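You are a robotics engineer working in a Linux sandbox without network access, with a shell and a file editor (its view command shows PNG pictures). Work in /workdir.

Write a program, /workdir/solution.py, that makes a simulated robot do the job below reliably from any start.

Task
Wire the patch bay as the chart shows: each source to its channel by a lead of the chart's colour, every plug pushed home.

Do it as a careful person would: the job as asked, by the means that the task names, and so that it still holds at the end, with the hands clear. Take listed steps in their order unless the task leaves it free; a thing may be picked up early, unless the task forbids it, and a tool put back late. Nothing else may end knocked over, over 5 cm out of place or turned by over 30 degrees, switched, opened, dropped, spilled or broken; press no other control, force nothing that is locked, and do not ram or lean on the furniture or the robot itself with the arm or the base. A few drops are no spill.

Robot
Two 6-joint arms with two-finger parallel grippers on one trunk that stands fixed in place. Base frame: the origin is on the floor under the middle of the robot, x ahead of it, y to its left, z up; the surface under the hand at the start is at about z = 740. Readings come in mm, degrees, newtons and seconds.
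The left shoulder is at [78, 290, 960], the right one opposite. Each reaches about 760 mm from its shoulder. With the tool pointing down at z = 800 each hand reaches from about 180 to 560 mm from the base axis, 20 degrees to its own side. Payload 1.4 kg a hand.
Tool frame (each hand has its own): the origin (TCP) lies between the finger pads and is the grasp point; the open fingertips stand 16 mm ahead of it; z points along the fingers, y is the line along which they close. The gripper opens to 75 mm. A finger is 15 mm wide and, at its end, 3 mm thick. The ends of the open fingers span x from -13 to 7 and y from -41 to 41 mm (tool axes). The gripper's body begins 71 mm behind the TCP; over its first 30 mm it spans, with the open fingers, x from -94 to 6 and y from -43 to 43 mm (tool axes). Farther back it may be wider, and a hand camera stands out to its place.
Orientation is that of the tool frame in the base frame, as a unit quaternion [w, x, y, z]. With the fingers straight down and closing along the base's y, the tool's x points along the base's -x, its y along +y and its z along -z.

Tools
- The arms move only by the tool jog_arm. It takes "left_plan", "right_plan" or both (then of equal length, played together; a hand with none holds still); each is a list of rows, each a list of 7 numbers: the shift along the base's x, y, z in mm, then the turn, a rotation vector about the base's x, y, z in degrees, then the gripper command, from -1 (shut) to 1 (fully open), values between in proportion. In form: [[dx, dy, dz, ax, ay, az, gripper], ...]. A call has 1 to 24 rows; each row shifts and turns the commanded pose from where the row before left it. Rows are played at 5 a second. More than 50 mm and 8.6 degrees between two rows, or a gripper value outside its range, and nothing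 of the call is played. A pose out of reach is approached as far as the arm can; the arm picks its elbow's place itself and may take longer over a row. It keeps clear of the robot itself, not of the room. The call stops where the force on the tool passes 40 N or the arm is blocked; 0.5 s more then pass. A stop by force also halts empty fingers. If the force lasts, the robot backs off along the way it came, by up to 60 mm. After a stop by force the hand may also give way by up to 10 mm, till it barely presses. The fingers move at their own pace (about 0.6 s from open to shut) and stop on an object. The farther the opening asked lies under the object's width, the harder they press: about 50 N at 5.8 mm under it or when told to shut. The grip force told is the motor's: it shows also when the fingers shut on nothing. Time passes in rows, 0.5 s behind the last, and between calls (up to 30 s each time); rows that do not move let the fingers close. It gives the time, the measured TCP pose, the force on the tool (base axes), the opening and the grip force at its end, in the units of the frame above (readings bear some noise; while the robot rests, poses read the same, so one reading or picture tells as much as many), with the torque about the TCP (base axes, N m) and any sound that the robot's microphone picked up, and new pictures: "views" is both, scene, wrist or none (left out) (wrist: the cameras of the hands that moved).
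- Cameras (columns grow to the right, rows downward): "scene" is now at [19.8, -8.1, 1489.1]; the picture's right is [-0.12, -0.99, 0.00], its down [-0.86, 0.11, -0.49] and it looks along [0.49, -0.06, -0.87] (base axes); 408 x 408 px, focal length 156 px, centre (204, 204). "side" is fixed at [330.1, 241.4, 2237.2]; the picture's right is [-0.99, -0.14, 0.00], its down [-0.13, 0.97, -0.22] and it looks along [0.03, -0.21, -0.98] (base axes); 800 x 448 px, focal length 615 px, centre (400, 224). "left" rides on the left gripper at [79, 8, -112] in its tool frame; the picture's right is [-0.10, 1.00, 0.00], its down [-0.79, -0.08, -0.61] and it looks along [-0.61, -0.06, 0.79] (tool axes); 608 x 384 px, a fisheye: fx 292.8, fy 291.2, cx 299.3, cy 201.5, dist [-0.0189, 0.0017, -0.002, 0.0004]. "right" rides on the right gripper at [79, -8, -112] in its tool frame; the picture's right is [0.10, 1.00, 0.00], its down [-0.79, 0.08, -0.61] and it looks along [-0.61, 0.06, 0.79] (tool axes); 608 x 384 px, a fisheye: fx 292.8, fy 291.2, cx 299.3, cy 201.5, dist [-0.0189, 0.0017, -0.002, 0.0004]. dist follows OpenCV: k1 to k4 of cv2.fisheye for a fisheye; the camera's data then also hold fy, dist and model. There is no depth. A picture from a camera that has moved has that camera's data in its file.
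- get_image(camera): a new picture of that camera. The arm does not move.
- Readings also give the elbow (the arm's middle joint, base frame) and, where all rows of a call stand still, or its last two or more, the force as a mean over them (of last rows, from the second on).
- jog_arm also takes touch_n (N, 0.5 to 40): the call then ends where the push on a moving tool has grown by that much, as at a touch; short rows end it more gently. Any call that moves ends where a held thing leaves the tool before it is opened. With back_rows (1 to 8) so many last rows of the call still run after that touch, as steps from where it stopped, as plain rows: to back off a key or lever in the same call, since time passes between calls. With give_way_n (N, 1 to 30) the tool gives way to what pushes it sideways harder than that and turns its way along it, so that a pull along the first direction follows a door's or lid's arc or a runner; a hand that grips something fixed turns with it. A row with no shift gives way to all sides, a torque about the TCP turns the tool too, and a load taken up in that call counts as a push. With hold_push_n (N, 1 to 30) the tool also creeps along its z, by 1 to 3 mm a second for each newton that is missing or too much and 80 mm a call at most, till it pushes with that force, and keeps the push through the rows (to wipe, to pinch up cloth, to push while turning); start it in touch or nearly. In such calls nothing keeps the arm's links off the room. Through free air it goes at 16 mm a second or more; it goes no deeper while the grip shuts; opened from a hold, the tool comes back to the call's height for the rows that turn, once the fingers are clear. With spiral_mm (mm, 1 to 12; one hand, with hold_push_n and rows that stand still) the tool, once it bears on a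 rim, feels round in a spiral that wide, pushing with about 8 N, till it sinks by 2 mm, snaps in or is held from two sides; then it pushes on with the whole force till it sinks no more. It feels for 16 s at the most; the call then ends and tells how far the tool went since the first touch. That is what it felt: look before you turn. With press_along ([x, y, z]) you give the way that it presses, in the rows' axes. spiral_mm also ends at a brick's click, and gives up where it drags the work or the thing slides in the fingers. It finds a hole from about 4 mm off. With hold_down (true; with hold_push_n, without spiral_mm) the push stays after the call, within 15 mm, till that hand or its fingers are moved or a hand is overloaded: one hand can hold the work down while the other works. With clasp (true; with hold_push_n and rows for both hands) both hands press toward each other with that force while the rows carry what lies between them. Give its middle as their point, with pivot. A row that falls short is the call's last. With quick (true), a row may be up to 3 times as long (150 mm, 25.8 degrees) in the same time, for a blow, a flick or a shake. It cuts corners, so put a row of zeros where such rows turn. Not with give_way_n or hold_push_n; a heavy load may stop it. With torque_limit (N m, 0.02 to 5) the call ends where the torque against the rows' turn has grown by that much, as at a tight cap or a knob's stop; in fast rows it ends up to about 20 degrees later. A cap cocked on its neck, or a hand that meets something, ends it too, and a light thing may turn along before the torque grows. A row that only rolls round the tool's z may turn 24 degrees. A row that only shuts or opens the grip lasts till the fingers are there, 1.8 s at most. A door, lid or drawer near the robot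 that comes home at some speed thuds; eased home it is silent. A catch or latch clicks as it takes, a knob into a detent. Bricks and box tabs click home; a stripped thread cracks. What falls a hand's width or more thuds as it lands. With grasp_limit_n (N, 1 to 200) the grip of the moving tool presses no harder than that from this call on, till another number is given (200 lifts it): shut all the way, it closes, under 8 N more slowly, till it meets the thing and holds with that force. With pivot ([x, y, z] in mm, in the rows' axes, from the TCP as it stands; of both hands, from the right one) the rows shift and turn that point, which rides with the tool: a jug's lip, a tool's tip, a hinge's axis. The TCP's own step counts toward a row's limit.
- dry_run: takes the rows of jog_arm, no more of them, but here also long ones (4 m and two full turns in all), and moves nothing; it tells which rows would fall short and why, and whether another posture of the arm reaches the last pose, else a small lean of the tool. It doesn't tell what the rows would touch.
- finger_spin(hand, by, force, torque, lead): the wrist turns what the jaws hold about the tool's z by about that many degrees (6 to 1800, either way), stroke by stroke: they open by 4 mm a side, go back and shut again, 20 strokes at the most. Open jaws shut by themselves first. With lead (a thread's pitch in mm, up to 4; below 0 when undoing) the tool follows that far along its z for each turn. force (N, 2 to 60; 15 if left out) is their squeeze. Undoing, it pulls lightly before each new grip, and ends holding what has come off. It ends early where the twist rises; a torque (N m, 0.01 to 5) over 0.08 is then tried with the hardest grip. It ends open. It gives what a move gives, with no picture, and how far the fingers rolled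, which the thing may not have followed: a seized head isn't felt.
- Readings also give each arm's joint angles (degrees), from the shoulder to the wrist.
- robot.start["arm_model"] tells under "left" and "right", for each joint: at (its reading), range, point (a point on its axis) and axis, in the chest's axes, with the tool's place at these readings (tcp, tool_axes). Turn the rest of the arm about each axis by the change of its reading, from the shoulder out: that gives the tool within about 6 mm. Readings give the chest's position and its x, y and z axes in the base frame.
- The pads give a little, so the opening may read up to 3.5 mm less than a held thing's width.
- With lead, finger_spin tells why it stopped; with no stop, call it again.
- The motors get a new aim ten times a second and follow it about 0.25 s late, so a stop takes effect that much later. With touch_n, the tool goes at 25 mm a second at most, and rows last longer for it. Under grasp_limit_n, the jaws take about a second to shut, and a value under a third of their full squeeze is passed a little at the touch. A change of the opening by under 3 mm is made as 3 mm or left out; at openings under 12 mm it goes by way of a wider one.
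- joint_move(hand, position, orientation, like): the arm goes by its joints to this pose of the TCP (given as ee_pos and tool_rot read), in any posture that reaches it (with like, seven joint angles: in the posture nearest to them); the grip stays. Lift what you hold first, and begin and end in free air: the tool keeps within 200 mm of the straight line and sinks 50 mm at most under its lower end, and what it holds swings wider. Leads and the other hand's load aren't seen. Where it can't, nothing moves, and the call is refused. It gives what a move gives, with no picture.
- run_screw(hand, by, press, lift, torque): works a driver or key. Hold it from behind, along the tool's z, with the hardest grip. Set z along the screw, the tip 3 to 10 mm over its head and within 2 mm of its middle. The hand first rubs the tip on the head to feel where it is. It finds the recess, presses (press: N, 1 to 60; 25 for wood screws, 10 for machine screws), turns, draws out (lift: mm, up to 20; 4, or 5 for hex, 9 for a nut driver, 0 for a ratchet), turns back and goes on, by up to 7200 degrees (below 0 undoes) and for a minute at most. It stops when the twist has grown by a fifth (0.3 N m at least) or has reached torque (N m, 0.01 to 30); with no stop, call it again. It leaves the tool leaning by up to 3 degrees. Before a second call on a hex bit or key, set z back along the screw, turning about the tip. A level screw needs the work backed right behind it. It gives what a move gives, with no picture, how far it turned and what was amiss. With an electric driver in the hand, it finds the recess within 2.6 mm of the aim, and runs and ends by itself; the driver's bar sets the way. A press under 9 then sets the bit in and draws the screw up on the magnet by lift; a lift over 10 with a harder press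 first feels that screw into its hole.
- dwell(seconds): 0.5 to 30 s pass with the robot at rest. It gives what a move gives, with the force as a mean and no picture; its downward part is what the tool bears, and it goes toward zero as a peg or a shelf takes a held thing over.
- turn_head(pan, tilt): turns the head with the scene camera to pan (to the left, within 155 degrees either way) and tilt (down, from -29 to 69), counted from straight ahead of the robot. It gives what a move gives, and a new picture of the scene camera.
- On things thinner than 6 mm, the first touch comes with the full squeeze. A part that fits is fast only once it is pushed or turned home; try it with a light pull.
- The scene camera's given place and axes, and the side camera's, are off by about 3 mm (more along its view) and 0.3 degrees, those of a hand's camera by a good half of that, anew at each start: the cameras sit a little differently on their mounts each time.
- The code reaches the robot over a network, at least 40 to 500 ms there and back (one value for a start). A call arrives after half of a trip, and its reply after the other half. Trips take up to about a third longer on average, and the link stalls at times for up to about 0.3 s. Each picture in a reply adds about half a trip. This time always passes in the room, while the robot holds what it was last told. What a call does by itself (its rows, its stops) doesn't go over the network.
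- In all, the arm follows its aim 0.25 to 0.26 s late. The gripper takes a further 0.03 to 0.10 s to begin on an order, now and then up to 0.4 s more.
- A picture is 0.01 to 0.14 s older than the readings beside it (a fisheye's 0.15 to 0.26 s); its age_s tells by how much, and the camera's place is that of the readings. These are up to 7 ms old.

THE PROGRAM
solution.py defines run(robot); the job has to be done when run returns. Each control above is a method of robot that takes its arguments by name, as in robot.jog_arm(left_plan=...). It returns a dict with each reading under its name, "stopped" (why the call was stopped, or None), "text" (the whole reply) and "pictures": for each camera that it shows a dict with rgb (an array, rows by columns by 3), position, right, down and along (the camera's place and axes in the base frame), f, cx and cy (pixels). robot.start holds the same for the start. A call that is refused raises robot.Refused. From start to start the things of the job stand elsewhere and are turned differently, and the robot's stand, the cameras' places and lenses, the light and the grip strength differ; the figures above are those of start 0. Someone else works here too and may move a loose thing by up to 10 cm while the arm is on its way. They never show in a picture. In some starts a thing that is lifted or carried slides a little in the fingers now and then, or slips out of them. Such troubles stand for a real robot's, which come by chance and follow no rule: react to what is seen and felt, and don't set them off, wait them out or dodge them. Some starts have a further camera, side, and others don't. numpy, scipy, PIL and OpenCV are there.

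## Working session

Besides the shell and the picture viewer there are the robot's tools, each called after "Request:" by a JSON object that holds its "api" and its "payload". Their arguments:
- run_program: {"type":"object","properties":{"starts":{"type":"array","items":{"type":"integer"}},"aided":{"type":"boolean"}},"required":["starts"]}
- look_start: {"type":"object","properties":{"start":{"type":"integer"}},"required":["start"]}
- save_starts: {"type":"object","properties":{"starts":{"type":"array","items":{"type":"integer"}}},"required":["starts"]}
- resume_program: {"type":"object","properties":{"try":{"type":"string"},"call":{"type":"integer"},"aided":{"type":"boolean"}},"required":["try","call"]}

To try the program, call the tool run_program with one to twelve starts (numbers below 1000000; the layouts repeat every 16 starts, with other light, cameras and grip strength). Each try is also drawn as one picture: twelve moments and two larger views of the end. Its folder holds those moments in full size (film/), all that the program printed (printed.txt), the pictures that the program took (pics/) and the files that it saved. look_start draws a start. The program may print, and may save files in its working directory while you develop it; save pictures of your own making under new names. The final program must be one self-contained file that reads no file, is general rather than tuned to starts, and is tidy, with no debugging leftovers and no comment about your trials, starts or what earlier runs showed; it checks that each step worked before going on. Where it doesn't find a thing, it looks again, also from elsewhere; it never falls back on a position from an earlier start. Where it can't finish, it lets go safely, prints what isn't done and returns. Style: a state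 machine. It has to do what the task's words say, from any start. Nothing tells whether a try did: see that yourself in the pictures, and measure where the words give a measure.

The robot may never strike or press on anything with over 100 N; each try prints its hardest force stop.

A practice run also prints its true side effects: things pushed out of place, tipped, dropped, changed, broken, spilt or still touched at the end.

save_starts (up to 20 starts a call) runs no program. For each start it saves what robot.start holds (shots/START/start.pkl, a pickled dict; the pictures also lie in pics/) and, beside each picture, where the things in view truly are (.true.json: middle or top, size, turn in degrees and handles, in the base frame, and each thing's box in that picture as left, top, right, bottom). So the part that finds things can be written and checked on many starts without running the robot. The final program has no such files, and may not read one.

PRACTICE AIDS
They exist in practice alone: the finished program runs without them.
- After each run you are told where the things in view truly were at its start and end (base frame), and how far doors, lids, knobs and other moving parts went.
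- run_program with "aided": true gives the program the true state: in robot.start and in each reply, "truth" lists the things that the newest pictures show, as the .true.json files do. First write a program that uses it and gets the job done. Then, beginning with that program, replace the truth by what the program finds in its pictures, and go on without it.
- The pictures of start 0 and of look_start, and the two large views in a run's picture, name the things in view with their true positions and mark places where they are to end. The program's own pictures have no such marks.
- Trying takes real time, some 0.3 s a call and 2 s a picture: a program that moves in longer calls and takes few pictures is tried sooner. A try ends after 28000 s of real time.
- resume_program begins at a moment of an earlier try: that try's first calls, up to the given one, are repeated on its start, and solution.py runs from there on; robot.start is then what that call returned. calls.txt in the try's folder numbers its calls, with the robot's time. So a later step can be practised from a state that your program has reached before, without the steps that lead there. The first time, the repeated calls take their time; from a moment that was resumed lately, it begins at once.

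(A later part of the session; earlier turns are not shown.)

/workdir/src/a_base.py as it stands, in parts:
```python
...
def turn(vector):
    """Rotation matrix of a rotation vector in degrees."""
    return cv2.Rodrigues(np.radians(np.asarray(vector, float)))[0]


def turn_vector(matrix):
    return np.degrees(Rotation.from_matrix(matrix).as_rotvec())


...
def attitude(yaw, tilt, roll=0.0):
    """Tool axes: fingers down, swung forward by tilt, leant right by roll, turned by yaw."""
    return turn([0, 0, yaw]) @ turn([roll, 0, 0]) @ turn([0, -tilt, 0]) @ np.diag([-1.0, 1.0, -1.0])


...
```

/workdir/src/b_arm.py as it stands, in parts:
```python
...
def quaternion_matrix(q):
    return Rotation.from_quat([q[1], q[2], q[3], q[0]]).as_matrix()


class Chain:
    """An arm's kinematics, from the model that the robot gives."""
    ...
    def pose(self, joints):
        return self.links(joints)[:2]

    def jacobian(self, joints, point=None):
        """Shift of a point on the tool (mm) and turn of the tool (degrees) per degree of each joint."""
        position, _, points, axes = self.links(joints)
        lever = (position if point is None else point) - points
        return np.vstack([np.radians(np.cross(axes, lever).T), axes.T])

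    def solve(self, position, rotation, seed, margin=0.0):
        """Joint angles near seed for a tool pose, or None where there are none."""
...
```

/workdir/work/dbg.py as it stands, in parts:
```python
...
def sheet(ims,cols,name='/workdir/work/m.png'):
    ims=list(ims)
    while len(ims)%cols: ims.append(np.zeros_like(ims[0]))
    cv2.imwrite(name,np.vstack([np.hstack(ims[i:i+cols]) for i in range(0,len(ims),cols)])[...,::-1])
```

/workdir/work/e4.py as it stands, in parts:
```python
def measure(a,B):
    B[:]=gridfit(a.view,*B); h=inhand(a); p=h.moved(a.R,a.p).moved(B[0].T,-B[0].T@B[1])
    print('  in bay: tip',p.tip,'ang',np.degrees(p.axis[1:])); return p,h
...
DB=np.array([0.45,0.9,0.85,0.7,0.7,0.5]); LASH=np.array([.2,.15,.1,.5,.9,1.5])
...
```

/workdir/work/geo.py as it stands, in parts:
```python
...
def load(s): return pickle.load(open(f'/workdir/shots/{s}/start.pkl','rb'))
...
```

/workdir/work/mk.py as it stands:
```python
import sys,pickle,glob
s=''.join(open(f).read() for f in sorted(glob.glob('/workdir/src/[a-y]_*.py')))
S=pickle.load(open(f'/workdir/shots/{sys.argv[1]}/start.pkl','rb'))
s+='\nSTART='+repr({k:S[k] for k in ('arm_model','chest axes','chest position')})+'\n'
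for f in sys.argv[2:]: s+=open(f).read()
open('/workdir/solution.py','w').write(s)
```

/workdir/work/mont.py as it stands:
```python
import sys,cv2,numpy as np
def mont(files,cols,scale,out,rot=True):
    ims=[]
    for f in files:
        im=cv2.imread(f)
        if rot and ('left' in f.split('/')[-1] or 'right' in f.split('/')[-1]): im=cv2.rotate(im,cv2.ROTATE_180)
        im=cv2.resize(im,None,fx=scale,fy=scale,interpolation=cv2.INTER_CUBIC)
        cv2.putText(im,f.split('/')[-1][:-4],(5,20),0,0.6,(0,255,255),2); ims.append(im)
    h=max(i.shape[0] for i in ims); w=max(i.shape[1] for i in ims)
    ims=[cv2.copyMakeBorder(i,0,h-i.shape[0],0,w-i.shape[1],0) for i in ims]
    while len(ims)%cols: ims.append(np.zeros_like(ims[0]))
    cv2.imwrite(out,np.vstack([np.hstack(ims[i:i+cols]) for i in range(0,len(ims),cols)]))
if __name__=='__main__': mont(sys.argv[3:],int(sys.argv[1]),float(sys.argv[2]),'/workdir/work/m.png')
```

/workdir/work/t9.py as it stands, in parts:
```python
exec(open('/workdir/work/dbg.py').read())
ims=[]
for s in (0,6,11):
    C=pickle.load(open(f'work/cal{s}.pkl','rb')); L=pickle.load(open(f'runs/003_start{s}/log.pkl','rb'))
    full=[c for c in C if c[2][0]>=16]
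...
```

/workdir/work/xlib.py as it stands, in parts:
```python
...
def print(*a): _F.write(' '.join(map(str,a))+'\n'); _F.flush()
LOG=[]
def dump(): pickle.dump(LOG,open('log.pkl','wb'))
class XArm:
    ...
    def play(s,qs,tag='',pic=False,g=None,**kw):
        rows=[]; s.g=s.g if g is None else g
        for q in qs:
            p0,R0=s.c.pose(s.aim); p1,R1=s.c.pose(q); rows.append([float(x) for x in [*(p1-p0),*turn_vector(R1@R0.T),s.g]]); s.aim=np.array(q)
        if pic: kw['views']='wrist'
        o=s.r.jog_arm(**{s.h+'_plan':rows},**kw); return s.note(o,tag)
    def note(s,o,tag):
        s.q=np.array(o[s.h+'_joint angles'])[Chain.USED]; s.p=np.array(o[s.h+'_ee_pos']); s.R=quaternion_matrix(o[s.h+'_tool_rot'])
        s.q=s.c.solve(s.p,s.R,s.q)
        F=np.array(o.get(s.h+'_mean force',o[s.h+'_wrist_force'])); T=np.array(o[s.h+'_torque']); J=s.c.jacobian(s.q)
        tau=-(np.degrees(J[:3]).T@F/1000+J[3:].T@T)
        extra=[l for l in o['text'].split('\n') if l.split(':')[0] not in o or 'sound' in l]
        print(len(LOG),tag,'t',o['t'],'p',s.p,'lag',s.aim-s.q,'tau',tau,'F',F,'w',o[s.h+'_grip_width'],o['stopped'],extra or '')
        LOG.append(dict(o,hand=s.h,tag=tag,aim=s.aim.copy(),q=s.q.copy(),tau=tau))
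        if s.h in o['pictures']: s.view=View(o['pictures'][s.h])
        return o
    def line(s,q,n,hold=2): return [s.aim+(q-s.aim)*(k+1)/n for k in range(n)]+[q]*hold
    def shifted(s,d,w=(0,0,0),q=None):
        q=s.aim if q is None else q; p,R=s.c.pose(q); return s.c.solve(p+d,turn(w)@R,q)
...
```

```bash
cd /workdir; cat > work/t10.py <<'E'
exec(open('/workdir/work/dbg.py').read())
L=pickle.load(open(sys.argv[1]+'/log.pkl','rb')); ims=[]
for i in map(int,sys.argv[2:]):
    im=L[i]['pictures'][L[i]['hand']]['rgb'][::-1,::-1]; im=cv2.resize(im[110:270,230:390],None,fx=2.5,fy=2.5,interpolation=cv2.INTER_CUBIC); im=(255*(im/255.)**0.7).astype(np.uint8); cv2.putText(im,str(i),(3,14),0,0.5,(0,255,255),1); ims.append(im)
sheet(ims,4)
E
python work/t10.py runs/005_start0 0 2 3 7 12 13 16 19; tail -22 runs/005_start0/calls.txt | tr '\n' ';'
```

```text
24 40.1 s get_image;25 40.4 s get_image;26 41.7 s jog_arm;27 45.4 s jog_arm;28 48.2 s jog_arm;29 50.1 s jog_arm;30 52.0 s jog_arm;31 53.9 s jog_arm;32 55.7 s jog_arm;33 57.6 s jog_arm;34 59.7 s jog_arm;35 63.4 s jog_arm;36 66.2 s jog_arm;37 69.1 s jog_arm;38 72.0 s jog_arm;39 73.9 s jog_arm;40 75.8 s jog_arm;41 77.6 s jog_arm;42 79.5 s jog_arm;43 81.4 s jog_arm;44 83.3 s jog_arm;45 85.2 s jog_arm;
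```

View /workdir/work/m.png

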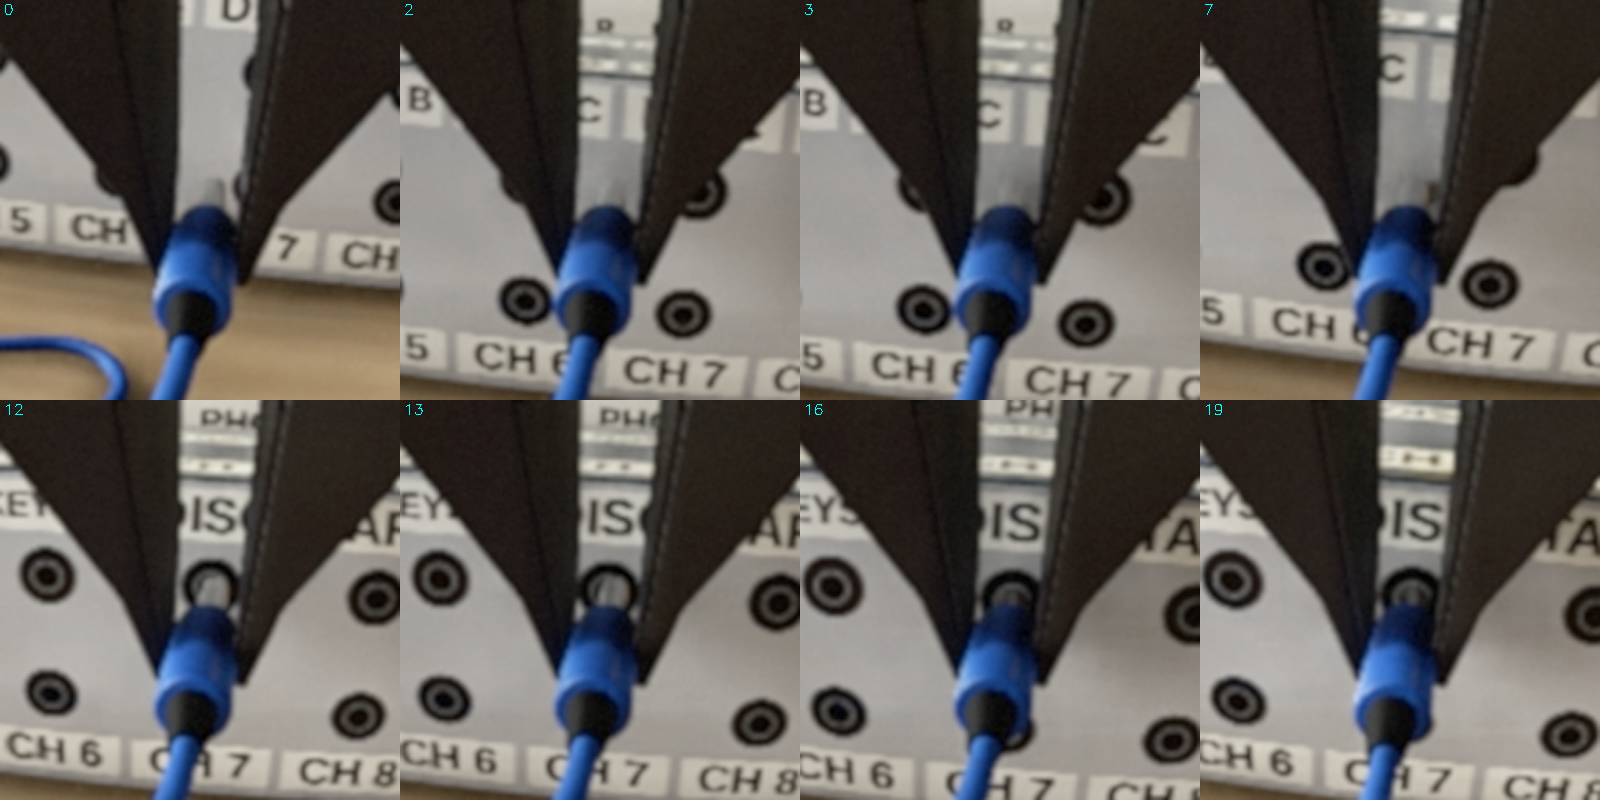

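```bash
cd /workdir; python - <<'E'
import pickle
L=pickle.load(open('runs/005_start0/log.pkl','rb'))
e=open('work/e4.py').read().split('def run')[0]
open('work/e4b.py','w').write(e)
open('work/e5.py','w').write('''
KP=np.array([80,80,80,10,10,10.])
def run(robot):
    try:
        a=XArm(robot,'right',[390,-150,800],attitude(0,35),-1); a.aim=np.array(%r); a.play([a.aim]*2,'start',True)
        B=[turn([1.2,-1.4,-0.8]),np.array([479.5,-77.5,752.7])]; p,h=measure(a,B); x=B[0][:,0]
        for F in (3,6,9,12,15,18,21,24,27,30):
            J=a.c.jacobian(a.q,a.R@h.centre+a.p); d=np.linalg.solve(J,np.r_[x,0,0,0])
            q=a.q+np.sign(d)*DB+2*d+np.degrees(np.degrees(J[:3]).T@x*F/1000/KP)
            a.play(a.line(q,3,3),'F%%d'%%F,True); measure(a,B)
        a.play(a.line(a.q,8,2),'relax',True); measure(a,B)
        a.play([a.aim]*4,'open',True,g=-0.35)
        a.play(a.line(a.shifted([-10,0,25]),3,2),'up',True)
        a.play(a.line(a.shifted([-40,0,70]),4,2),'up',True)
        a.play(a.line(a.shifted([-10,0,40],[0,25,0]),5,2),'up',True)
        LOG.append(robot.get_image(camera='left')); LOG.append(robot.get_image(camera='side'))
    finally: dump()
'''%L[15]['aim'].tolist())
E
python work/mk.py 0 work/xlib.py work/e4b.py work/e5.py
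```

```text
(no output)
```

Request:
{"api": "resume_program", "payload": {"try": "005_start0", "call": 41}}

```text
start 0: the program ran to its end; ended at 110 s after 18 calls; force stops 1, the hardest at 48 N; side effects: none; picture: runs/006_start0/film.png
truly, at the start (base frame, mm): red patch lead middle [504.0, 341.0, 743.0]; red patch plug middle [540.0, 241.0, 747.0], turned 129.0 degrees; red patch plug middle [501.0, 234.0, 747.0], turned 145.0 degrees; red patch lead middle [337.0, -376.0, 743.0]; red patch plug middle [333.0, -269.0, 747.0], turned 132.0 degrees; red patch plug middle [294.0, -278.0, 747.0], turned 159.0 degrees; red patch lead middle [636.0, -510.0, 743.0]; red patch plug middle [659.0, -406.0, 747.0], turned 117.0 degrees; red patch plug middle [620.0, -404.0, 747.0], turned 144.0 degrees; blue patch lead middle [337.0, 304.0, 743.0]; blue patch plug middle [335.0, 197.0, 747.0], turned 0.0 degrees; blue patch plug middle [296.0, 205.0, 747.0], turned 110.0 degrees; blue patch lead middle [541.0, -471.0, 743.0]; blue patch plug middle [562.0, -367.0, 747.0], turned 15.0 degrees; blue patch plug middle [522.0, -366.0, 747.0], turned 108.0 degrees; blue patch lead middle [392.0, -82.0, 743.0]
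truly, at the end (base frame, mm): red patch lead middle [504.0, 341.0, 743.0]; red patch plug middle [540.0, 241.0, 747.0], turned 129.0 degrees; red patch plug middle [501.0, 234.0, 747.0], turned 145.0 degrees; red patch lead middle [337.0, -376.0, 743.0]; red patch plug middle [334.0, -270.0, 747.0], turned -176.0 degrees; red patch plug middle [294.0, -278.0, 747.0], turned 164.0 degrees; red patch lead middle [636.0, -510.0, 743.0]; red patch plug middle [659.0, -406.0, 747.0], turned 117.0 degrees; red patch plug middle [620.0, -404.0, 747.0], turned 144.0 degrees; blue patch lead middle [337.0, 304.0, 743.0]; blue patch plug middle [335.0, 197.0, 747.0], turned 0.0 degrees; blue patch plug middle [296.0, 205.0, 747.0], turned 110.0 degrees; blue patch lead middle [340.0, -155.0, 767.0]; blue patch plug middle [308.0, -274.0, 747.0], turned 5.0 degrees; blue patch plug middle [466.0, -170.0, 810.0], turned 83.0 degrees; blue patch lead middle [392.0, -82.0, 743.0]
```

```bash
cd /workdir; cut -c1-250 runs/006_start0/out.txt | grep -v '  plug'
```

```text
0 start t 78.8 p [ 438.9 -166.1  825.7] lag [-0.67  1.14 -1.62  0.54 -0.34 -0.65] tau [-0.36 -0.57 -1.69 -0.97  0.12 -0.01] F [-4.67 -0.56 -0.04] w 12.4 None 
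  grid 16 0.09 [479.63 -78.12 752.7 ] [ 1.14 -1.51 -0.83]
  in bay: tip [  6.72 -87.51  65.2 ] ang [-0.01 -1.14]
1 F3 t 80.9 p [ 441.5 -166.5  826.3] lag [-0.63  0.67 -1.66 -2.97  0.42 -0.52] tau [-0.52 -0.97 -1.95 -1.15  0.21  0.  ] F [-4.49 -0.11 -0.7 ] w 12.4 None 
  grid 16 0.08 [480.79 -77.98 753.47] [ 1.1  -1.69 -0.87]
  in bay: tip [  9.32 -87.51  65.06] ang [-0.02 -0.92]
2 F6 t 83.0 p [ 444.7 -167.   826.4] lag [-0.92  0.31 -2.63 -6.26  1.34 -0.47] tau [-0.91 -1.57 -3.8  -2.22  0.35  0.01] F [-9.69 -0.84 -0.67] w 12.4 None 
  grid 16 0.10 [482.05 -79.16 753.68] [ 1.05 -1.83 -0.98]
  in bay: tip [ 13.63 -87.17  64.88] ang [ 0.03 -0.01]
3 F9 t 85.0 p [ 446.7 -167.4  826.9] lag [ -1.35   0.22  -3.62 -10.1    2.13  -0.56] tau [-1.19 -2.   -4.75 -2.77  0.53  0.02] F [-11.96  -0.98  -0.93] w 12.4 None 
  grid 16 0.11 [483.19 -79.42 754.37] [ 1.03 -2.03 -1.  ]
  in bay: tip [ 14.96 -87.05  64.78] ang [0.14 0.2 ]
4 F12 t 87.1 p [ 452.9 -168.   827.3] lag [ -1.33  -0.46  -4.23 -12.91   3.32  -0.47] tau [-1.48 -3.19 -6.   -3.39  0.7   0.01] F [-13.31  -0.65  -3.2 ] w 12.4 None 
  grid 16 0.12 [483.69 -80.05 754.75] [ 0.95 -2.17 -1.03]
  in bay: tip [ 21.95 -87.07  64.1 ] ang [-0.36  0.71]
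5 F15 t 89.2 p [ 454.9 -168.2  827.7] lag [ -2.04  -0.41  -5.25 -17.39   3.77  -0.57] tau [-1.9  -2.97 -7.02 -4.16  0.79  0.03] F [-17.75  -1.    -1.1 ] w 12.4 None 
  grid 16 0.11 [485.31 -80.51 755.17] [ 0.92 -2.43 -1.1 ]
  in bay: tip [ 22.38 -87.15  64.38] ang [-0.37  0.88]
6 F18 t 91.3 p [ 456.6 -168.8  828. ] lag [ -2.23  -0.78  -5.81 -21.52   4.87  -0.43] tau [-2.67 -3.21 -8.04 -4.78  1.02  0.07] F [-21.25  -0.25  -0.73] w 12.4 None 
  grid 16 0.14 [486.48 -80.81 755.68] [ 0.92 -2.63 -1.13]
  in bay: tip [ 22.64 -87.22  64.69] ang [-0.34  0.93]
7 F21 t 93.4 p [ 457.9 -169.   828.6] lag [ -2.53  -0.88  -6.92 -24.88   5.89  -0.45] tau [-2.96 -4.04 -9.22 -5.45  1.22  0.08] F [-23.24  -0.25  -1.82] w 12.4 None 
  grid 16 0.12 [487.89 -81.17 756.71] [ 0.92 -2.83 -1.2 ]
  in bay: tip [ 23.34 -87.16  64.79] ang [-0.26  1.28]
8 F24 t 95.4 p [ 463.  -169.7  828.8] lag [ -2.66  -1.54  -7.73 -27.37   6.64  -0.16] tau [ -2.96  -4.67 -10.25  -5.99   1.28   0.09] F [-25.09  -0.87  -2.59] w 12.4 None 
  grid 16 0.12 [488.54 -81.33 756.94] [ 0.88 -3.01 -1.21]
  in bay: tip [ 29.07 -87.53  65.16] ang [-0.58  2.43]
9 F27 t 97.1 p [ 458.7 -167.7  825.7] lag [ -3.42  -1.67  -8.62 -32.97   8.01  -0.81] tau [-0.25 -0.66 -0.59 -0.42  0.21  0.03] F [-0.2  0.4 -0.8] w 12.4 stopped in row 4 (right hand): the arm was blocked; the commanded pose is now the measured one 
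  grid 16 0.13 [481.35 -79.11 753.56] [ 1.04 -1.9  -0.88]
  in bay: tip [ 30.61 -87.47  64.95] ang [-0.53  2.46]
10 F30 t 99.2 p [ 458.1 -167.7  826.6] lag [ -3.54  -1.32 -10.28 -35.1    8.74  -0.68] tau [-0.59 -1.69  0.92  0.78  0.42 -0.14] F [ 7.32  3.89 -6.08] w 12.4 None 
  grid 16 0.10 [480.95 -79.28 754.77] [ 1.   -1.9  -0.89]
  in bay: tip [ 29.54 -87.62  65.61] ang [-0.61  2.58]
11 relax t 101.2 p [ 455.7 -163.4  816.5] lag [ -1.79  -6.2   10.78 -14.36  -2.57   1.06] tau [ 0.34  4.49  2.76  0.47 -0.49 -0.01] F [-0.9 -0.8 11.9] w 12.4 stopped in row 6 (right hand): the force on the tool passed its limit at 48 N (the readings 
  grid 16 0.14 [474.65 -74.61 744.08] [ 1.32 -0.45 -0.39]
  in bay: tip [ 23.43 -88.17  60.58] ang [-0.34 -5.55]
12 open t 102.9 p [ 458.3 -163.4  821.7] lag [ -1.59  -4.87   9.43 -12.39  -2.46   0.88] tau [-0.11  1.2   1.07  0.36 -0.06  0.02] F [0.7  0.52 2.84] w 24.6 None 
13 up t 104.7 p [ 450.  -164.9  835.3] lag [ -1.2   -7.09   9.07 -10.23  -2.11   0.87] tau [ 0.02  0.11  1.4   1.02  0.   -0.02] F [ 4.56  1.42 -1.28] w 24.6 None 
14 up t 106.7 p [ 411.7 -161.2  907.9] lag [-1.03 -7.93  8.45 -8.42 -0.61  0.82] tau [ 0.17  0.44  1.5   1.05 -0.06 -0.01] F [4.15 0.95 0.46] w 24.6 None 
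15 up t 108.8 p [ 393. -162.  951.] lag [-1.95 -6.84  6.89 -7.46 -1.46  1.29] tau [-0.07 -0.48 -1.53 -1.17 -0.    0.03] F [-4.7  -1.63 -1.32] w 24.6 None 
```

```bash
cd /workdir; python - <<'E'
import pickle
L=pickle.load(open('runs/006_start0/log.pkl','rb'))
print(L[8].keys()); print(L[9]['stopped']); print(L[11]['stopped']); print([l for o in L[:16] for l in o['text'].split('\n') if 'sound' in l or 'click' in l])
E
python work/t10.py runs/006_start0 3 5 7 8 9 11 12 13; cp work/m.png work/a.png; P=runs/006_start0/pics; python work/mont.py 2 1.2 $(ls $P/*right.png | tail -2) $(ls $P/*left.png | tail -1) $(ls $P/*side.png | tail -1)
```

```text
dict_keys(['stopped', 'text', 't', 'left_ee_pos', 'left_tool_rot', 'left_wrist_force', 'left_mean force', 'left_torque', 'left_grip_width', 'left_grip_force', 'left_joint angles', 'left_elbow', 'right_ee_pos', 'right_tool_rot', 'right_wrist_force', 'right_mean force', 'right_torque', 'right_grip_width', 'right_grip_force', 'right_joint angles', 'right_elbow', "right joints allow a turn about the tool's z of", 'chest position', 'chest axes', 'head pan, tilt', 'pictures', 'hand', 'tag', 'aim', 'q', 'tau'])
stopped in row 4 (right hand): the arm was blocked; the commanded pose is now the measured one
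stopped in row 6 (right hand): the force on the tool passed its limit at 48 N (the readings are from after the stop); the commanded pose is now the measured one
[]
```

View /workdir/work/a.png

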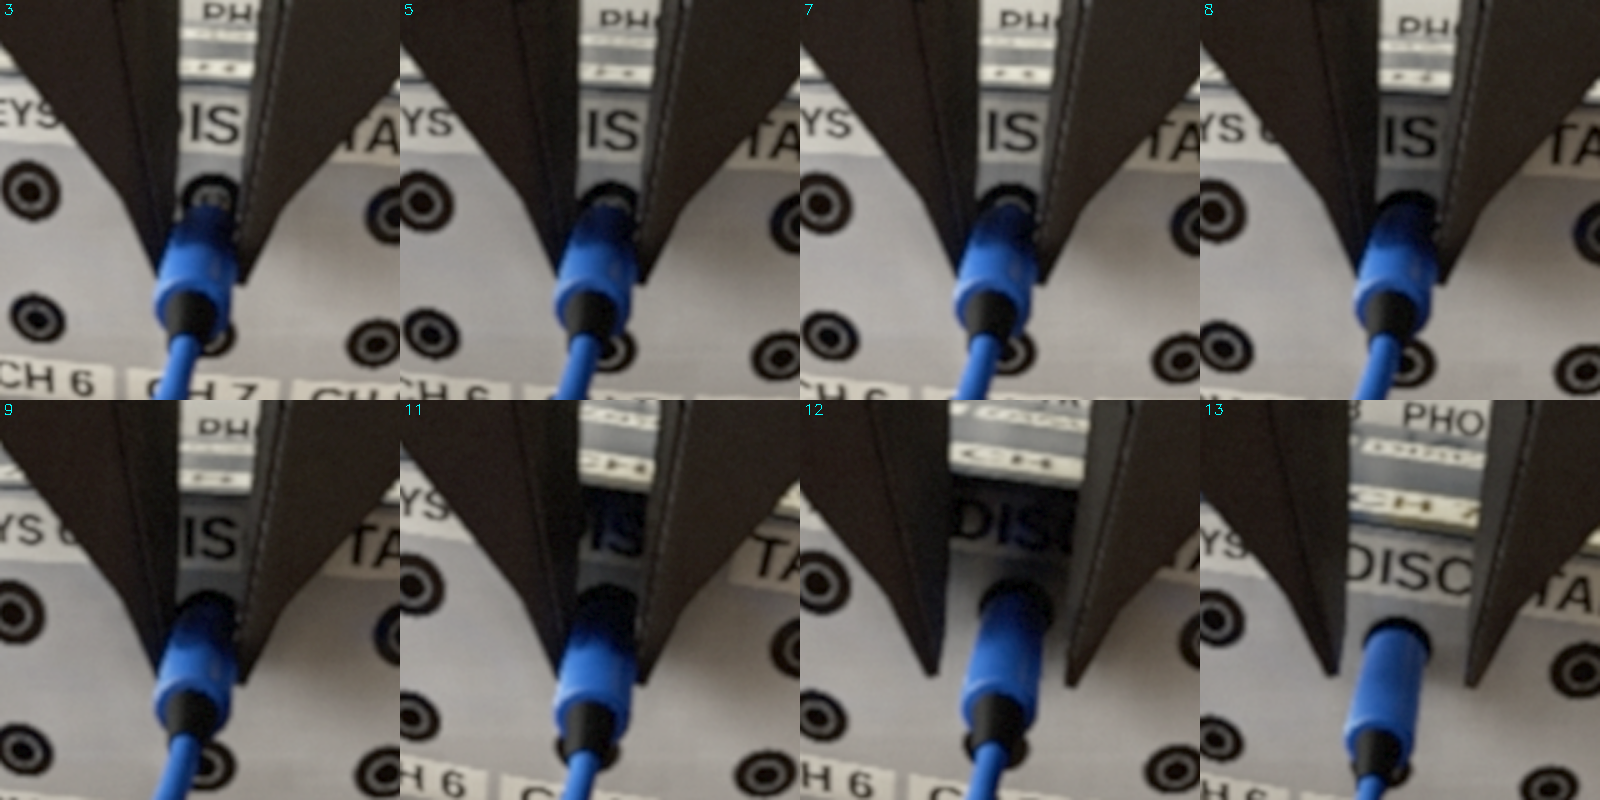

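View /workdir/work/m.png

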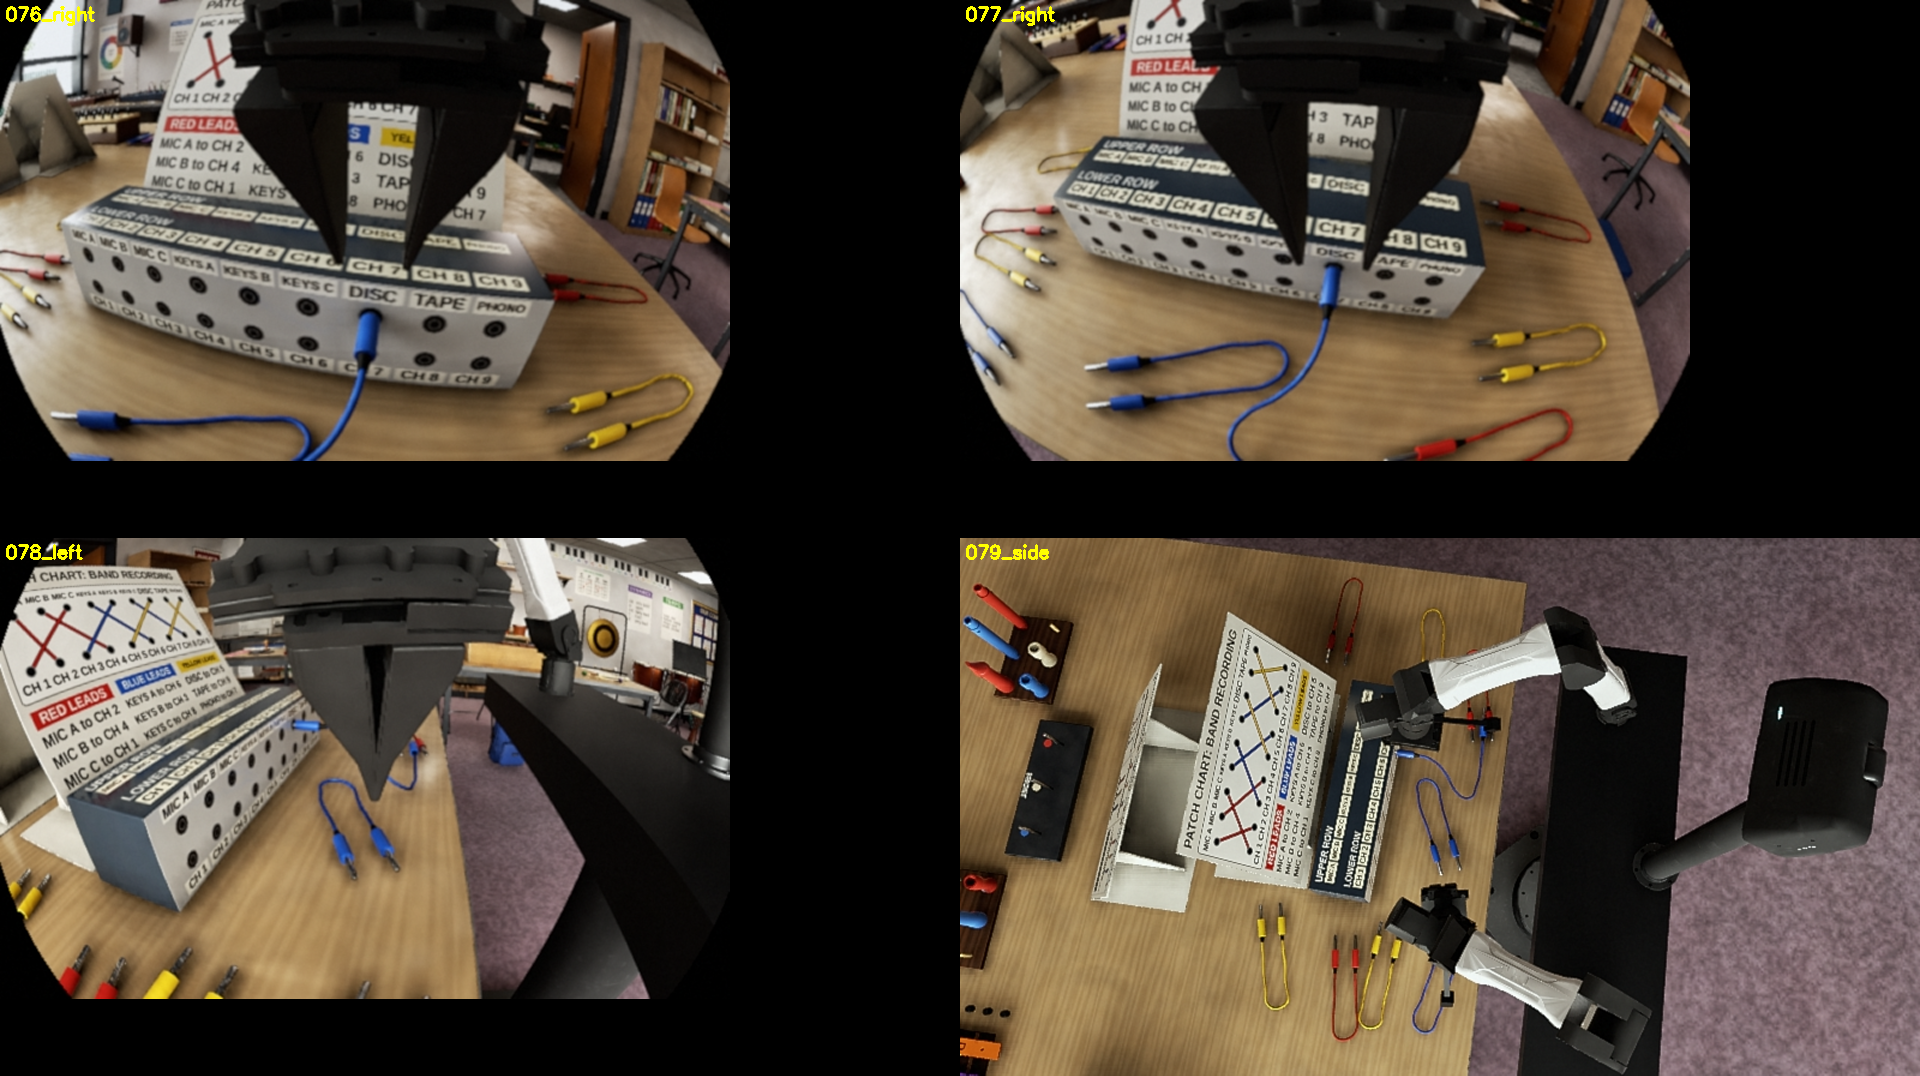

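```bash
cd /workdir; tail -19 runs/006_start0/calls.txt | tr '\n' ';'; python - <<'E'
import pickle,re
s=open('work/xlib.py').read()
s=s.replace("        if s.h in o['pictures']:","        if o['stopped']: s.aim=s.q.copy()\n        if s.h in o['pictures']:")
open('work/xlib.py','w').write(s)
L=pickle.load(open('runs/006_start0/log.pkl','rb'))
open('work/e6.py','w').write('''
KP=np.array([80,80,80,10,10,10.])
def run(robot):
    try:
        a=XArm(robot,'right',[390,-150,800],attitude(0,35),-1); a.aim=np.array(%r); a.play([a.aim]*2,'start',True)
        B=[turn([0.9,-3,-1.2]),np.array([488.5,-81.3,757])]; p,h=measure(a,B); x=turn([1.2,-1.4,-0.8])[:,0]
        def ff(F):
            J=a.c.jacobian(a.q,a.R@h.centre+a.p); return a.q+np.degrees(np.degrees(J[:3]).T@x*F/1000/KP)
        for F in np.arange(25,38,1.):
            o=a.play(a.line(ff(F),3,2),'F%%d'%%F)
            if o['stopped']: break
        a.play([a.aim]*2,'rest',True); measure(a,B)
        a.play(a.line(ff(12),5,1),'F12'); a.play(a.line(ff(22),5,1),'F22')
        o=a.play([a.aim]*10,'hold',True,hold_push_n=30,press_along=x.tolist()); print(o['text'][:400]); measure(a,B)
        o=a.play([a.aim]*2,'after')
    finally: dump()
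'''%L[8]['aim'].tolist())
E
python work/mk.py 0 work/xlib.py work/e4b.py work/e6.py
```

```text
41 77.6 s jog_arm;42 78.8 s jog_arm;43 80.9 s jog_arm;44 83.0 s jog_arm;45 85.0 s jog_arm;46 87.1 s jog_arm;47 89.2 s jog_arm;48 91.3 s jog_arm;49 93.4 s jog_arm;50 95.4 s jog_arm;51 97.1 s jog_arm;52 99.2 s jog_arm;53 101.2 s jog_arm;54 102.9 s jog_arm;55 104.7 s jog_arm;56 106.7 s jog_arm;57 108.8 s jog_arm;58 109.1 s get_image;59 109.4 s get_image;
```

Request:
{"api": "resume_program", "payload": {"try": "006_start0", "call": 50}}

```text
start 0: the program ran to its end; ended at 108 s after 7 calls; force stops 0; side effects: wp blue lead b is still touched; wp bay is still touched; picture: runs/007_start0/film.png
truly, at the start (base frame, mm): red patch lead middle [504.0, 341.0, 743.0]; red patch plug middle [540.0, 241.0, 747.0], turned 129.0 degrees; red patch plug middle [501.0, 234.0, 747.0], turned 145.0 degrees; red patch lead middle [337.0, -376.0, 743.0]; red patch plug middle [333.0, -269.0, 747.0], turned 132.0 degrees; red patch plug middle [294.0, -278.0, 747.0], turned 159.0 degrees; red patch lead middle [636.0, -510.0, 743.0]; red patch plug middle [659.0, -406.0, 747.0], turned 117.0 degrees; red patch plug middle [620.0, -404.0, 747.0], turned 144.0 degrees; blue patch lead middle [337.0, 304.0, 743.0]; blue patch plug middle [335.0, 197.0, 747.0], turned 0.0 degrees; blue patch plug middle [296.0, 205.0, 747.0], turned 110.0 degrees; blue patch lead middle [541.0, -471.0, 743.0]; blue patch plug middle [562.0, -367.0, 747.0], turned 15.0 degrees; blue patch plug middle [522.0, -366.0, 747.0], turned 108.0 degrees; blue patch lead middle [392.0, -82.0, 743.0]
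truly, at the end (base frame, mm): red patch lead middle [504.0, 341.0, 743.0]; red patch plug middle [540.0, 241.0, 747.0], turned 129.0 degrees; red patch plug middle [501.0, 234.0, 747.0], turned 145.0 degrees; red patch lead middle [337.0, -376.0, 743.0]; red patch plug middle [293.0, -278.0, 747.0], turned 15.0 degrees; red patch lead middle [636.0, -510.0, 743.0]; red patch plug middle [659.0, -406.0, 747.0], turned 117.0 degrees; red patch plug middle [620.0, -404.0, 747.0], turned 144.0 degrees; blue patch lead middle [337.0, 304.0, 743.0]; blue patch plug middle [335.0, 197.0, 747.0], turned 0.0 degrees; blue patch plug middle [296.0, 205.0, 747.0], turned 110.0 degrees; blue patch lead middle [378.0, -171.0, 769.0]; blue patch plug middle [312.0, -282.0, 747.0], turned -7.0 degrees; blue patch plug middle [511.0, -183.0, 813.0], turned 104.0 degrees; blue patch lead middle [392.0, -82.0, 743.0]; blue patch plug middle [368.0, 22.0, 747.0], turned 39.0 degrees
```

```bash
cd /workdir; cut -c1-270 runs/007_start0/out.txt | grep -v '  plug\|^left\|^right'
```

```text
0 start t 96.6 p [ 463.3 -169.5  828.9] lag [ -2.62  -1.56  -7.68 -27.36   6.77  -0.16] tau [ -2.89  -4.68 -10.28  -6.02   1.23   0.14] F [-25.08  -1.14  -2.52] w 12.4 None 
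  grid 16 0.12 [488.67 -81.75 757.  ] [ 0.88 -3.05 -1.22]
  in bay: tip [ 28.74 -87.49  65.08] ang [-0.53  1.58]
1 F25 t 98.3 p [ 459.  -167.5  825.9] lag [ -2.67  -2.67  -6.74 -31.48   8.18  -0.31] tau [-2.64 -4.34 -8.38 -4.72  1.13  0.1 ] F [-19.39  -0.02  -3.99] w 12.4 stopped in row 5 (right hand): the arm was blocked; the commanded pose is now the measured one 
2 rest t 99.5 p [ 457.9 -167.4  825.1] lag [-0.05  0.01 -0.17  0.03  0.09  0.16] tau [-0.19 -0.71 -0.51 -0.28  0.19 -0.03] F [ 0.1   0.46 -1.39] w 12.4 None 
  grid 16 0.13 [480.31 -79.01 752.83] [ 0.95 -1.72 -0.86]
  in bay: tip [ 30.16 -87.59  65.35] ang [-0.55  2.4 ]
3 F12 t 101.6 p [ 461.3 -168.7  827.3] lag [ -0.99  -1.17  -3.04 -14.49   3.52   0.01] tau [-1.51 -2.64 -4.62 -2.66  0.75  0.02] F [-9.9  0.4 -2.6] w 12.4 None 
4 F22 t 103.5 p [ 464.2 -169.4  828.8] lag [ -2.05  -2.27  -5.67 -26.8    6.63   0.28] tau [-2.84 -4.08 -8.83 -5.19  1.23  0.07] F [-21.6  -0.1  -2.2] w 12.4 None 
5 hold t 106.2 p [ 509.  -182.6  832.6] lag [  0.39  -8.59   4.49 -29.51   5.25   6.23] tau [ -2.09  -3.92 -10.35  -6.08   0.76   1.02] F [-28.02  -4.91  -0.96] w 13.2 None 
t: 106.2
  grid 3 0.02 [493.24 -71.32 766.65] [-1.87 -2.89 -1.5 ]
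  in bay: tip [  63.98 -110.15   50.35] ang [ 4.47 -3.59]
6 after t 107.5 p [ 509.  -182.6  832.6] lag [  0.39  -8.59   4.49 -29.51   5.25   6.23] tau [ -1.71  -3.46 -10.56  -6.28   0.57   1.05] F [-29.82  -6.2    0.47] w 13.2 None 
```

View /workdir/work/o1.png

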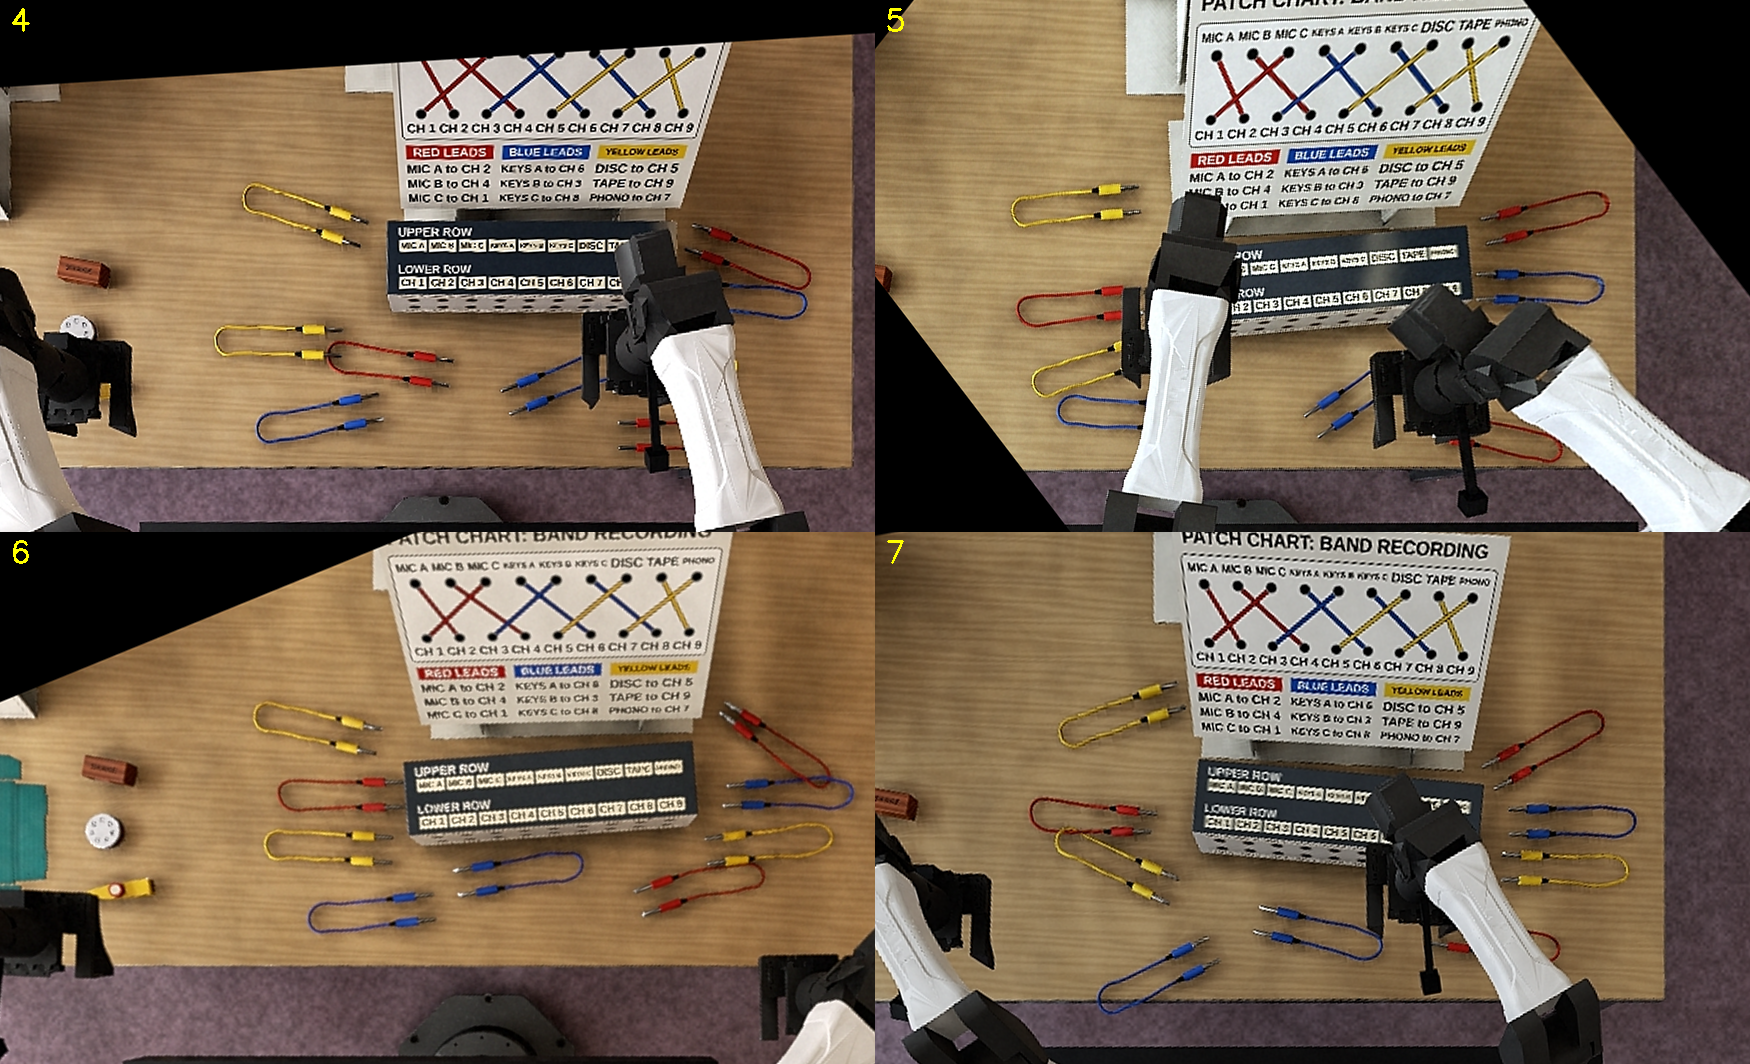

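```bash
cd /workdir; python - <<'E'
exec(open('/workdir/work/dbg.py').read())
S=pickle.load(open('shots/0/start.pkl','rb')); c=Chain(S,'right')
for r,ii in (('006',(7,8,9)),('007',(0,1,4,5))):
    L=pickle.load(open(f'runs/{r}_start0/log.pkl','rb'))
    for i in ii:
        for q in (L[i]['q'],L[max(i-1,0)]['q']):
            p,R=c.pose(L[i]['aim']); p2,R2=c.pose(q); print(r,i,'%.0f mm %.1f deg'%(np.linalg.norm(p-p2),np.linalg.norm(turn_vector(R@R2.T))),end=' | ')
        print(bool(L[i]['stopped']))
E
```

```text
006 7 171 mm 33.5 deg | 006 7 173 mm 33.8 deg | False
006 8 193 mm 37.7 deg | 006 8 196 mm 38.7 deg | False
006 9 225 mm 44.4 deg | 006 9 220 mm 43.4 deg | True
007 0 193 mm 37.6 deg | 007 0 193 mm 37.6 deg | False
007 1 209 mm 42.1 deg | 007 1 204 mm 41.2 deg | True
007 4 178 mm 35.8 deg | 007 4 181 mm 36.4 deg | False
007 5 150 mm 36.0 deg | 007 5 178 mm 35.8 deg | False
```

```bash
cd /workdir; python - <<'E'
import pickle
L=pickle.load(open('runs/005_start0/log.pkl','rb'))
open('work/e7.py','w').write('''
def run(robot):
    try:
        a=XArm(robot,'right',[390,-150,800],attitude(0,35),-1); a.aim=np.array(%r); a.play([a.aim]*2,'start',True)
        B=[turn([1.2,-1.3,-0.8]),np.array([479,-77,753.])]; p,h=measure(a,B); x=B[0][:,0]; home=a.shifted([0.5,0,-0.6])
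        d=np.linalg.solve(a.c.jacobian(a.q),np.r_[x,0,0,0]); s=np.sign(d)
        for dy,dz in ((1,0),(-1,0),(2,0),(-2,0),(3,0),(-3,0),(0,1),(0,-1),(0,2),(0,-2),(0,3),(0,-3),(0,4.5),(0,-4.5),(2,2),(-2,-2)):
            q=a.shifted([0,dy,dz],q=home); back=q-8*d-s*(2*DB+LASH+0.3)
            a.play(a.line(a.shifted(-16*x),2,0)+[back,back]+[back+(q-back)*f for f in (.35,.65,.85,.95,1,1)]+[q+2*d]*3,'runup',True); print('TRY',dy,dz); measure(a,B)
            a.play(a.line(a.shifted(15*x),6,2),'in',True); measure(a,B)
    finally: dump()
'''%L[12]['aim'].tolist())
E
python work/mk.py 0 work/xlib.py work/e4b.py work/e7.py
```

```text
(no output)
```

Request:
{"api": "resume_program", "payload": {"try": "005_start0", "call": 38}}

```text
start 0: the program ran to its end; ended at 169 s after 33 calls; force stops 0; side effects: wp blue lead b is still touched; picture: runs/008_start0/film.png
truly, at the start (base frame, mm): red patch lead middle [504.0, 341.0, 743.0]; red patch plug middle [540.0, 241.0, 747.0], turned 129.0 degrees; red patch plug middle [501.0, 234.0, 747.0], turned 145.0 degrees; red patch lead middle [337.0, -376.0, 743.0]; red patch plug middle [333.0, -269.0, 747.0], turned 132.0 degrees; red patch plug middle [294.0, -278.0, 747.0], turned 159.0 degrees; red patch lead middle [636.0, -510.0, 743.0]; red patch plug middle [659.0, -406.0, 747.0], turned 117.0 degrees; red patch plug middle [620.0, -404.0, 747.0], turned 144.0 degrees; blue patch lead middle [337.0, 304.0, 743.0]; blue patch plug middle [335.0, 197.0, 747.0], turned 0.0 degrees; blue patch plug middle [296.0, 205.0, 747.0], turned 110.0 degrees; blue patch lead middle [541.0, -471.0, 743.0]; blue patch plug middle [562.0, -367.0, 747.0], turned 15.0 degrees; blue patch plug middle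 [522.0, -366.0, 747.0], turned 108.0 degrees; blue patch lead middle [392.0, -82.0, 743.0]
truly, at the end (base frame, mm): red patch lead middle [504.0, 341.0, 743.0]; red patch plug middle [540.0, 241.0, 747.0], turned 129.0 degrees; red patch plug middle [501.0, 234.0, 747.0], turned 145.0 degrees; red patch lead middle [337.0, -376.0, 743.0]; red patch plug middle [334.0, -270.0, 747.0], turned -176.0 degrees; red patch plug middle [294.0, -278.0, 747.0], turned 71.0 degrees; red patch lead middle [636.0, -510.0, 743.0]; red patch plug middle [659.0, -406.0, 747.0], turned 117.0 degrees; red patch plug middle [620.0, -404.0, 747.0], turned 144.0 degrees; blue patch lead middle [337.0, 304.0, 743.0]; blue patch plug middle [335.0, 197.0, 747.0], turned 0.0 degrees; blue patch plug middle [296.0, 205.0, 747.0], turned 110.0 degrees; blue patch lead middle [318.0, -164.0, 768.0]; blue patch plug middle [311.0, -286.0, 747.0], turned 16.0 degrees; blue patch plug middle [443.0, -170.0, 811.0], turned 97.0 degrees; blue patch lead middle [392.0, -82.0, 743.0]
```

```bash
cd /workdir; cat > work/t11.py <<'E'
exec(open('/workdir/work/dbg.py').read())
import re
L=pickle.load(open('runs/008_start0/log.pkl','rb')); T=open('runs/008_start0/out.txt').read().split('\n')
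G=[l for l in T if l.startswith('  grid')]; tr=[l for l in T if l.startswith('TRY')]
A=attitude(0,35); res=[]
for o,g in zip(L,G):
    t,w=[np.array(x.split(),float) for x in re.findall(r'\[(.*?)\]',g)]; R=quaternion_matrix(o['right_tool_rot']); p=np.array(o['right_ee_pos'])
    res.append(turn(w).T@(R@A.T@[46.5,0.3,-9.55]+p-t)-[0,-88,66])
for k,t in enumerate(tr): print(t,res[1+2*k],res[2+2*k],L[2+2*k]['right_mean force'])
E
python work/t11.py
```

```text
TRY 1 0 [-5.05  0.03  0.04] [ 5.74  1.11 -2.02] [-4.92, -0.75, 0.15]
TRY -1 0 [-4.88 -0.91  0.31] [ 5.48  0.85 -2.05] [-4.88, -0.5, 0.0]
TRY 2 0 [-4.97  1.35  0.91] [ 6.15  0.82 -2.06] [-4.6, -1.56, 0.08]
TRY -2 0 [-4.69 -1.66  0.25] [ 4.36  0.37 -1.97] [-5.07, -0.32, 0.15]
TRY 3 0 [-5.83  2.71  1.12] [ 6.22  0.97 -1.98] [-5.05, -1.33, 0.09]
TRY -3 0 [-5.   -3.01  1.62] [ 2.06 -2.16 -3.12] [-5.59, -0.57, 0.3]
TRY 0 1 [-5.02 -0.35  2.17] [ 4.36  0.79 -1.48] [-5.09, -0.86, -0.09]
TRY 0 -1 [-5.21 -0.92  0.69] [ 5.99  1.08 -1.68] [-4.54, -0.87, -0.23]
TRY 0 2 [-4.03 -0.14  3.56] [ 3.05  0.53 -0.69] [-4.98, -0.56, 0.16]
TRY 0 -2 [-4.56 -0.29 -0.06] [ 6.93  0.91 -1.92] [-4.79, -1.04, 0.01]
TRY 0 3 [-5.89 -0.77  4.98] [ 1.99 -0.33  0.47] [-5.5, -1.01, 0.12]
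TRY 0 -3 [-4.67 -0.47 -0.51] [ 7.73  0.7  -2.03] [-4.88, -0.73, -0.2]
TRY 0 4.5 [-4.84 -0.11  6.9 ] [1.91 0.05 2.09] [-6.25, -1.16, 0.79]
TRY 0 -4.5 [-4.95 -0.64 -2.5 ] [ 8.17  0.68 -2.16] [-4.52, -0.5, -0.05]
TRY 2 2 [-5.81  1.72  3.65] [ 2.58  0.98 -0.34] [-5.33, -0.74, 0.16]
TRY -2 -2 [-5.32 -2.51 -0.13] [ 4.35  0.57 -2.1 ] [-5.35, -0.39, -0.1]
```

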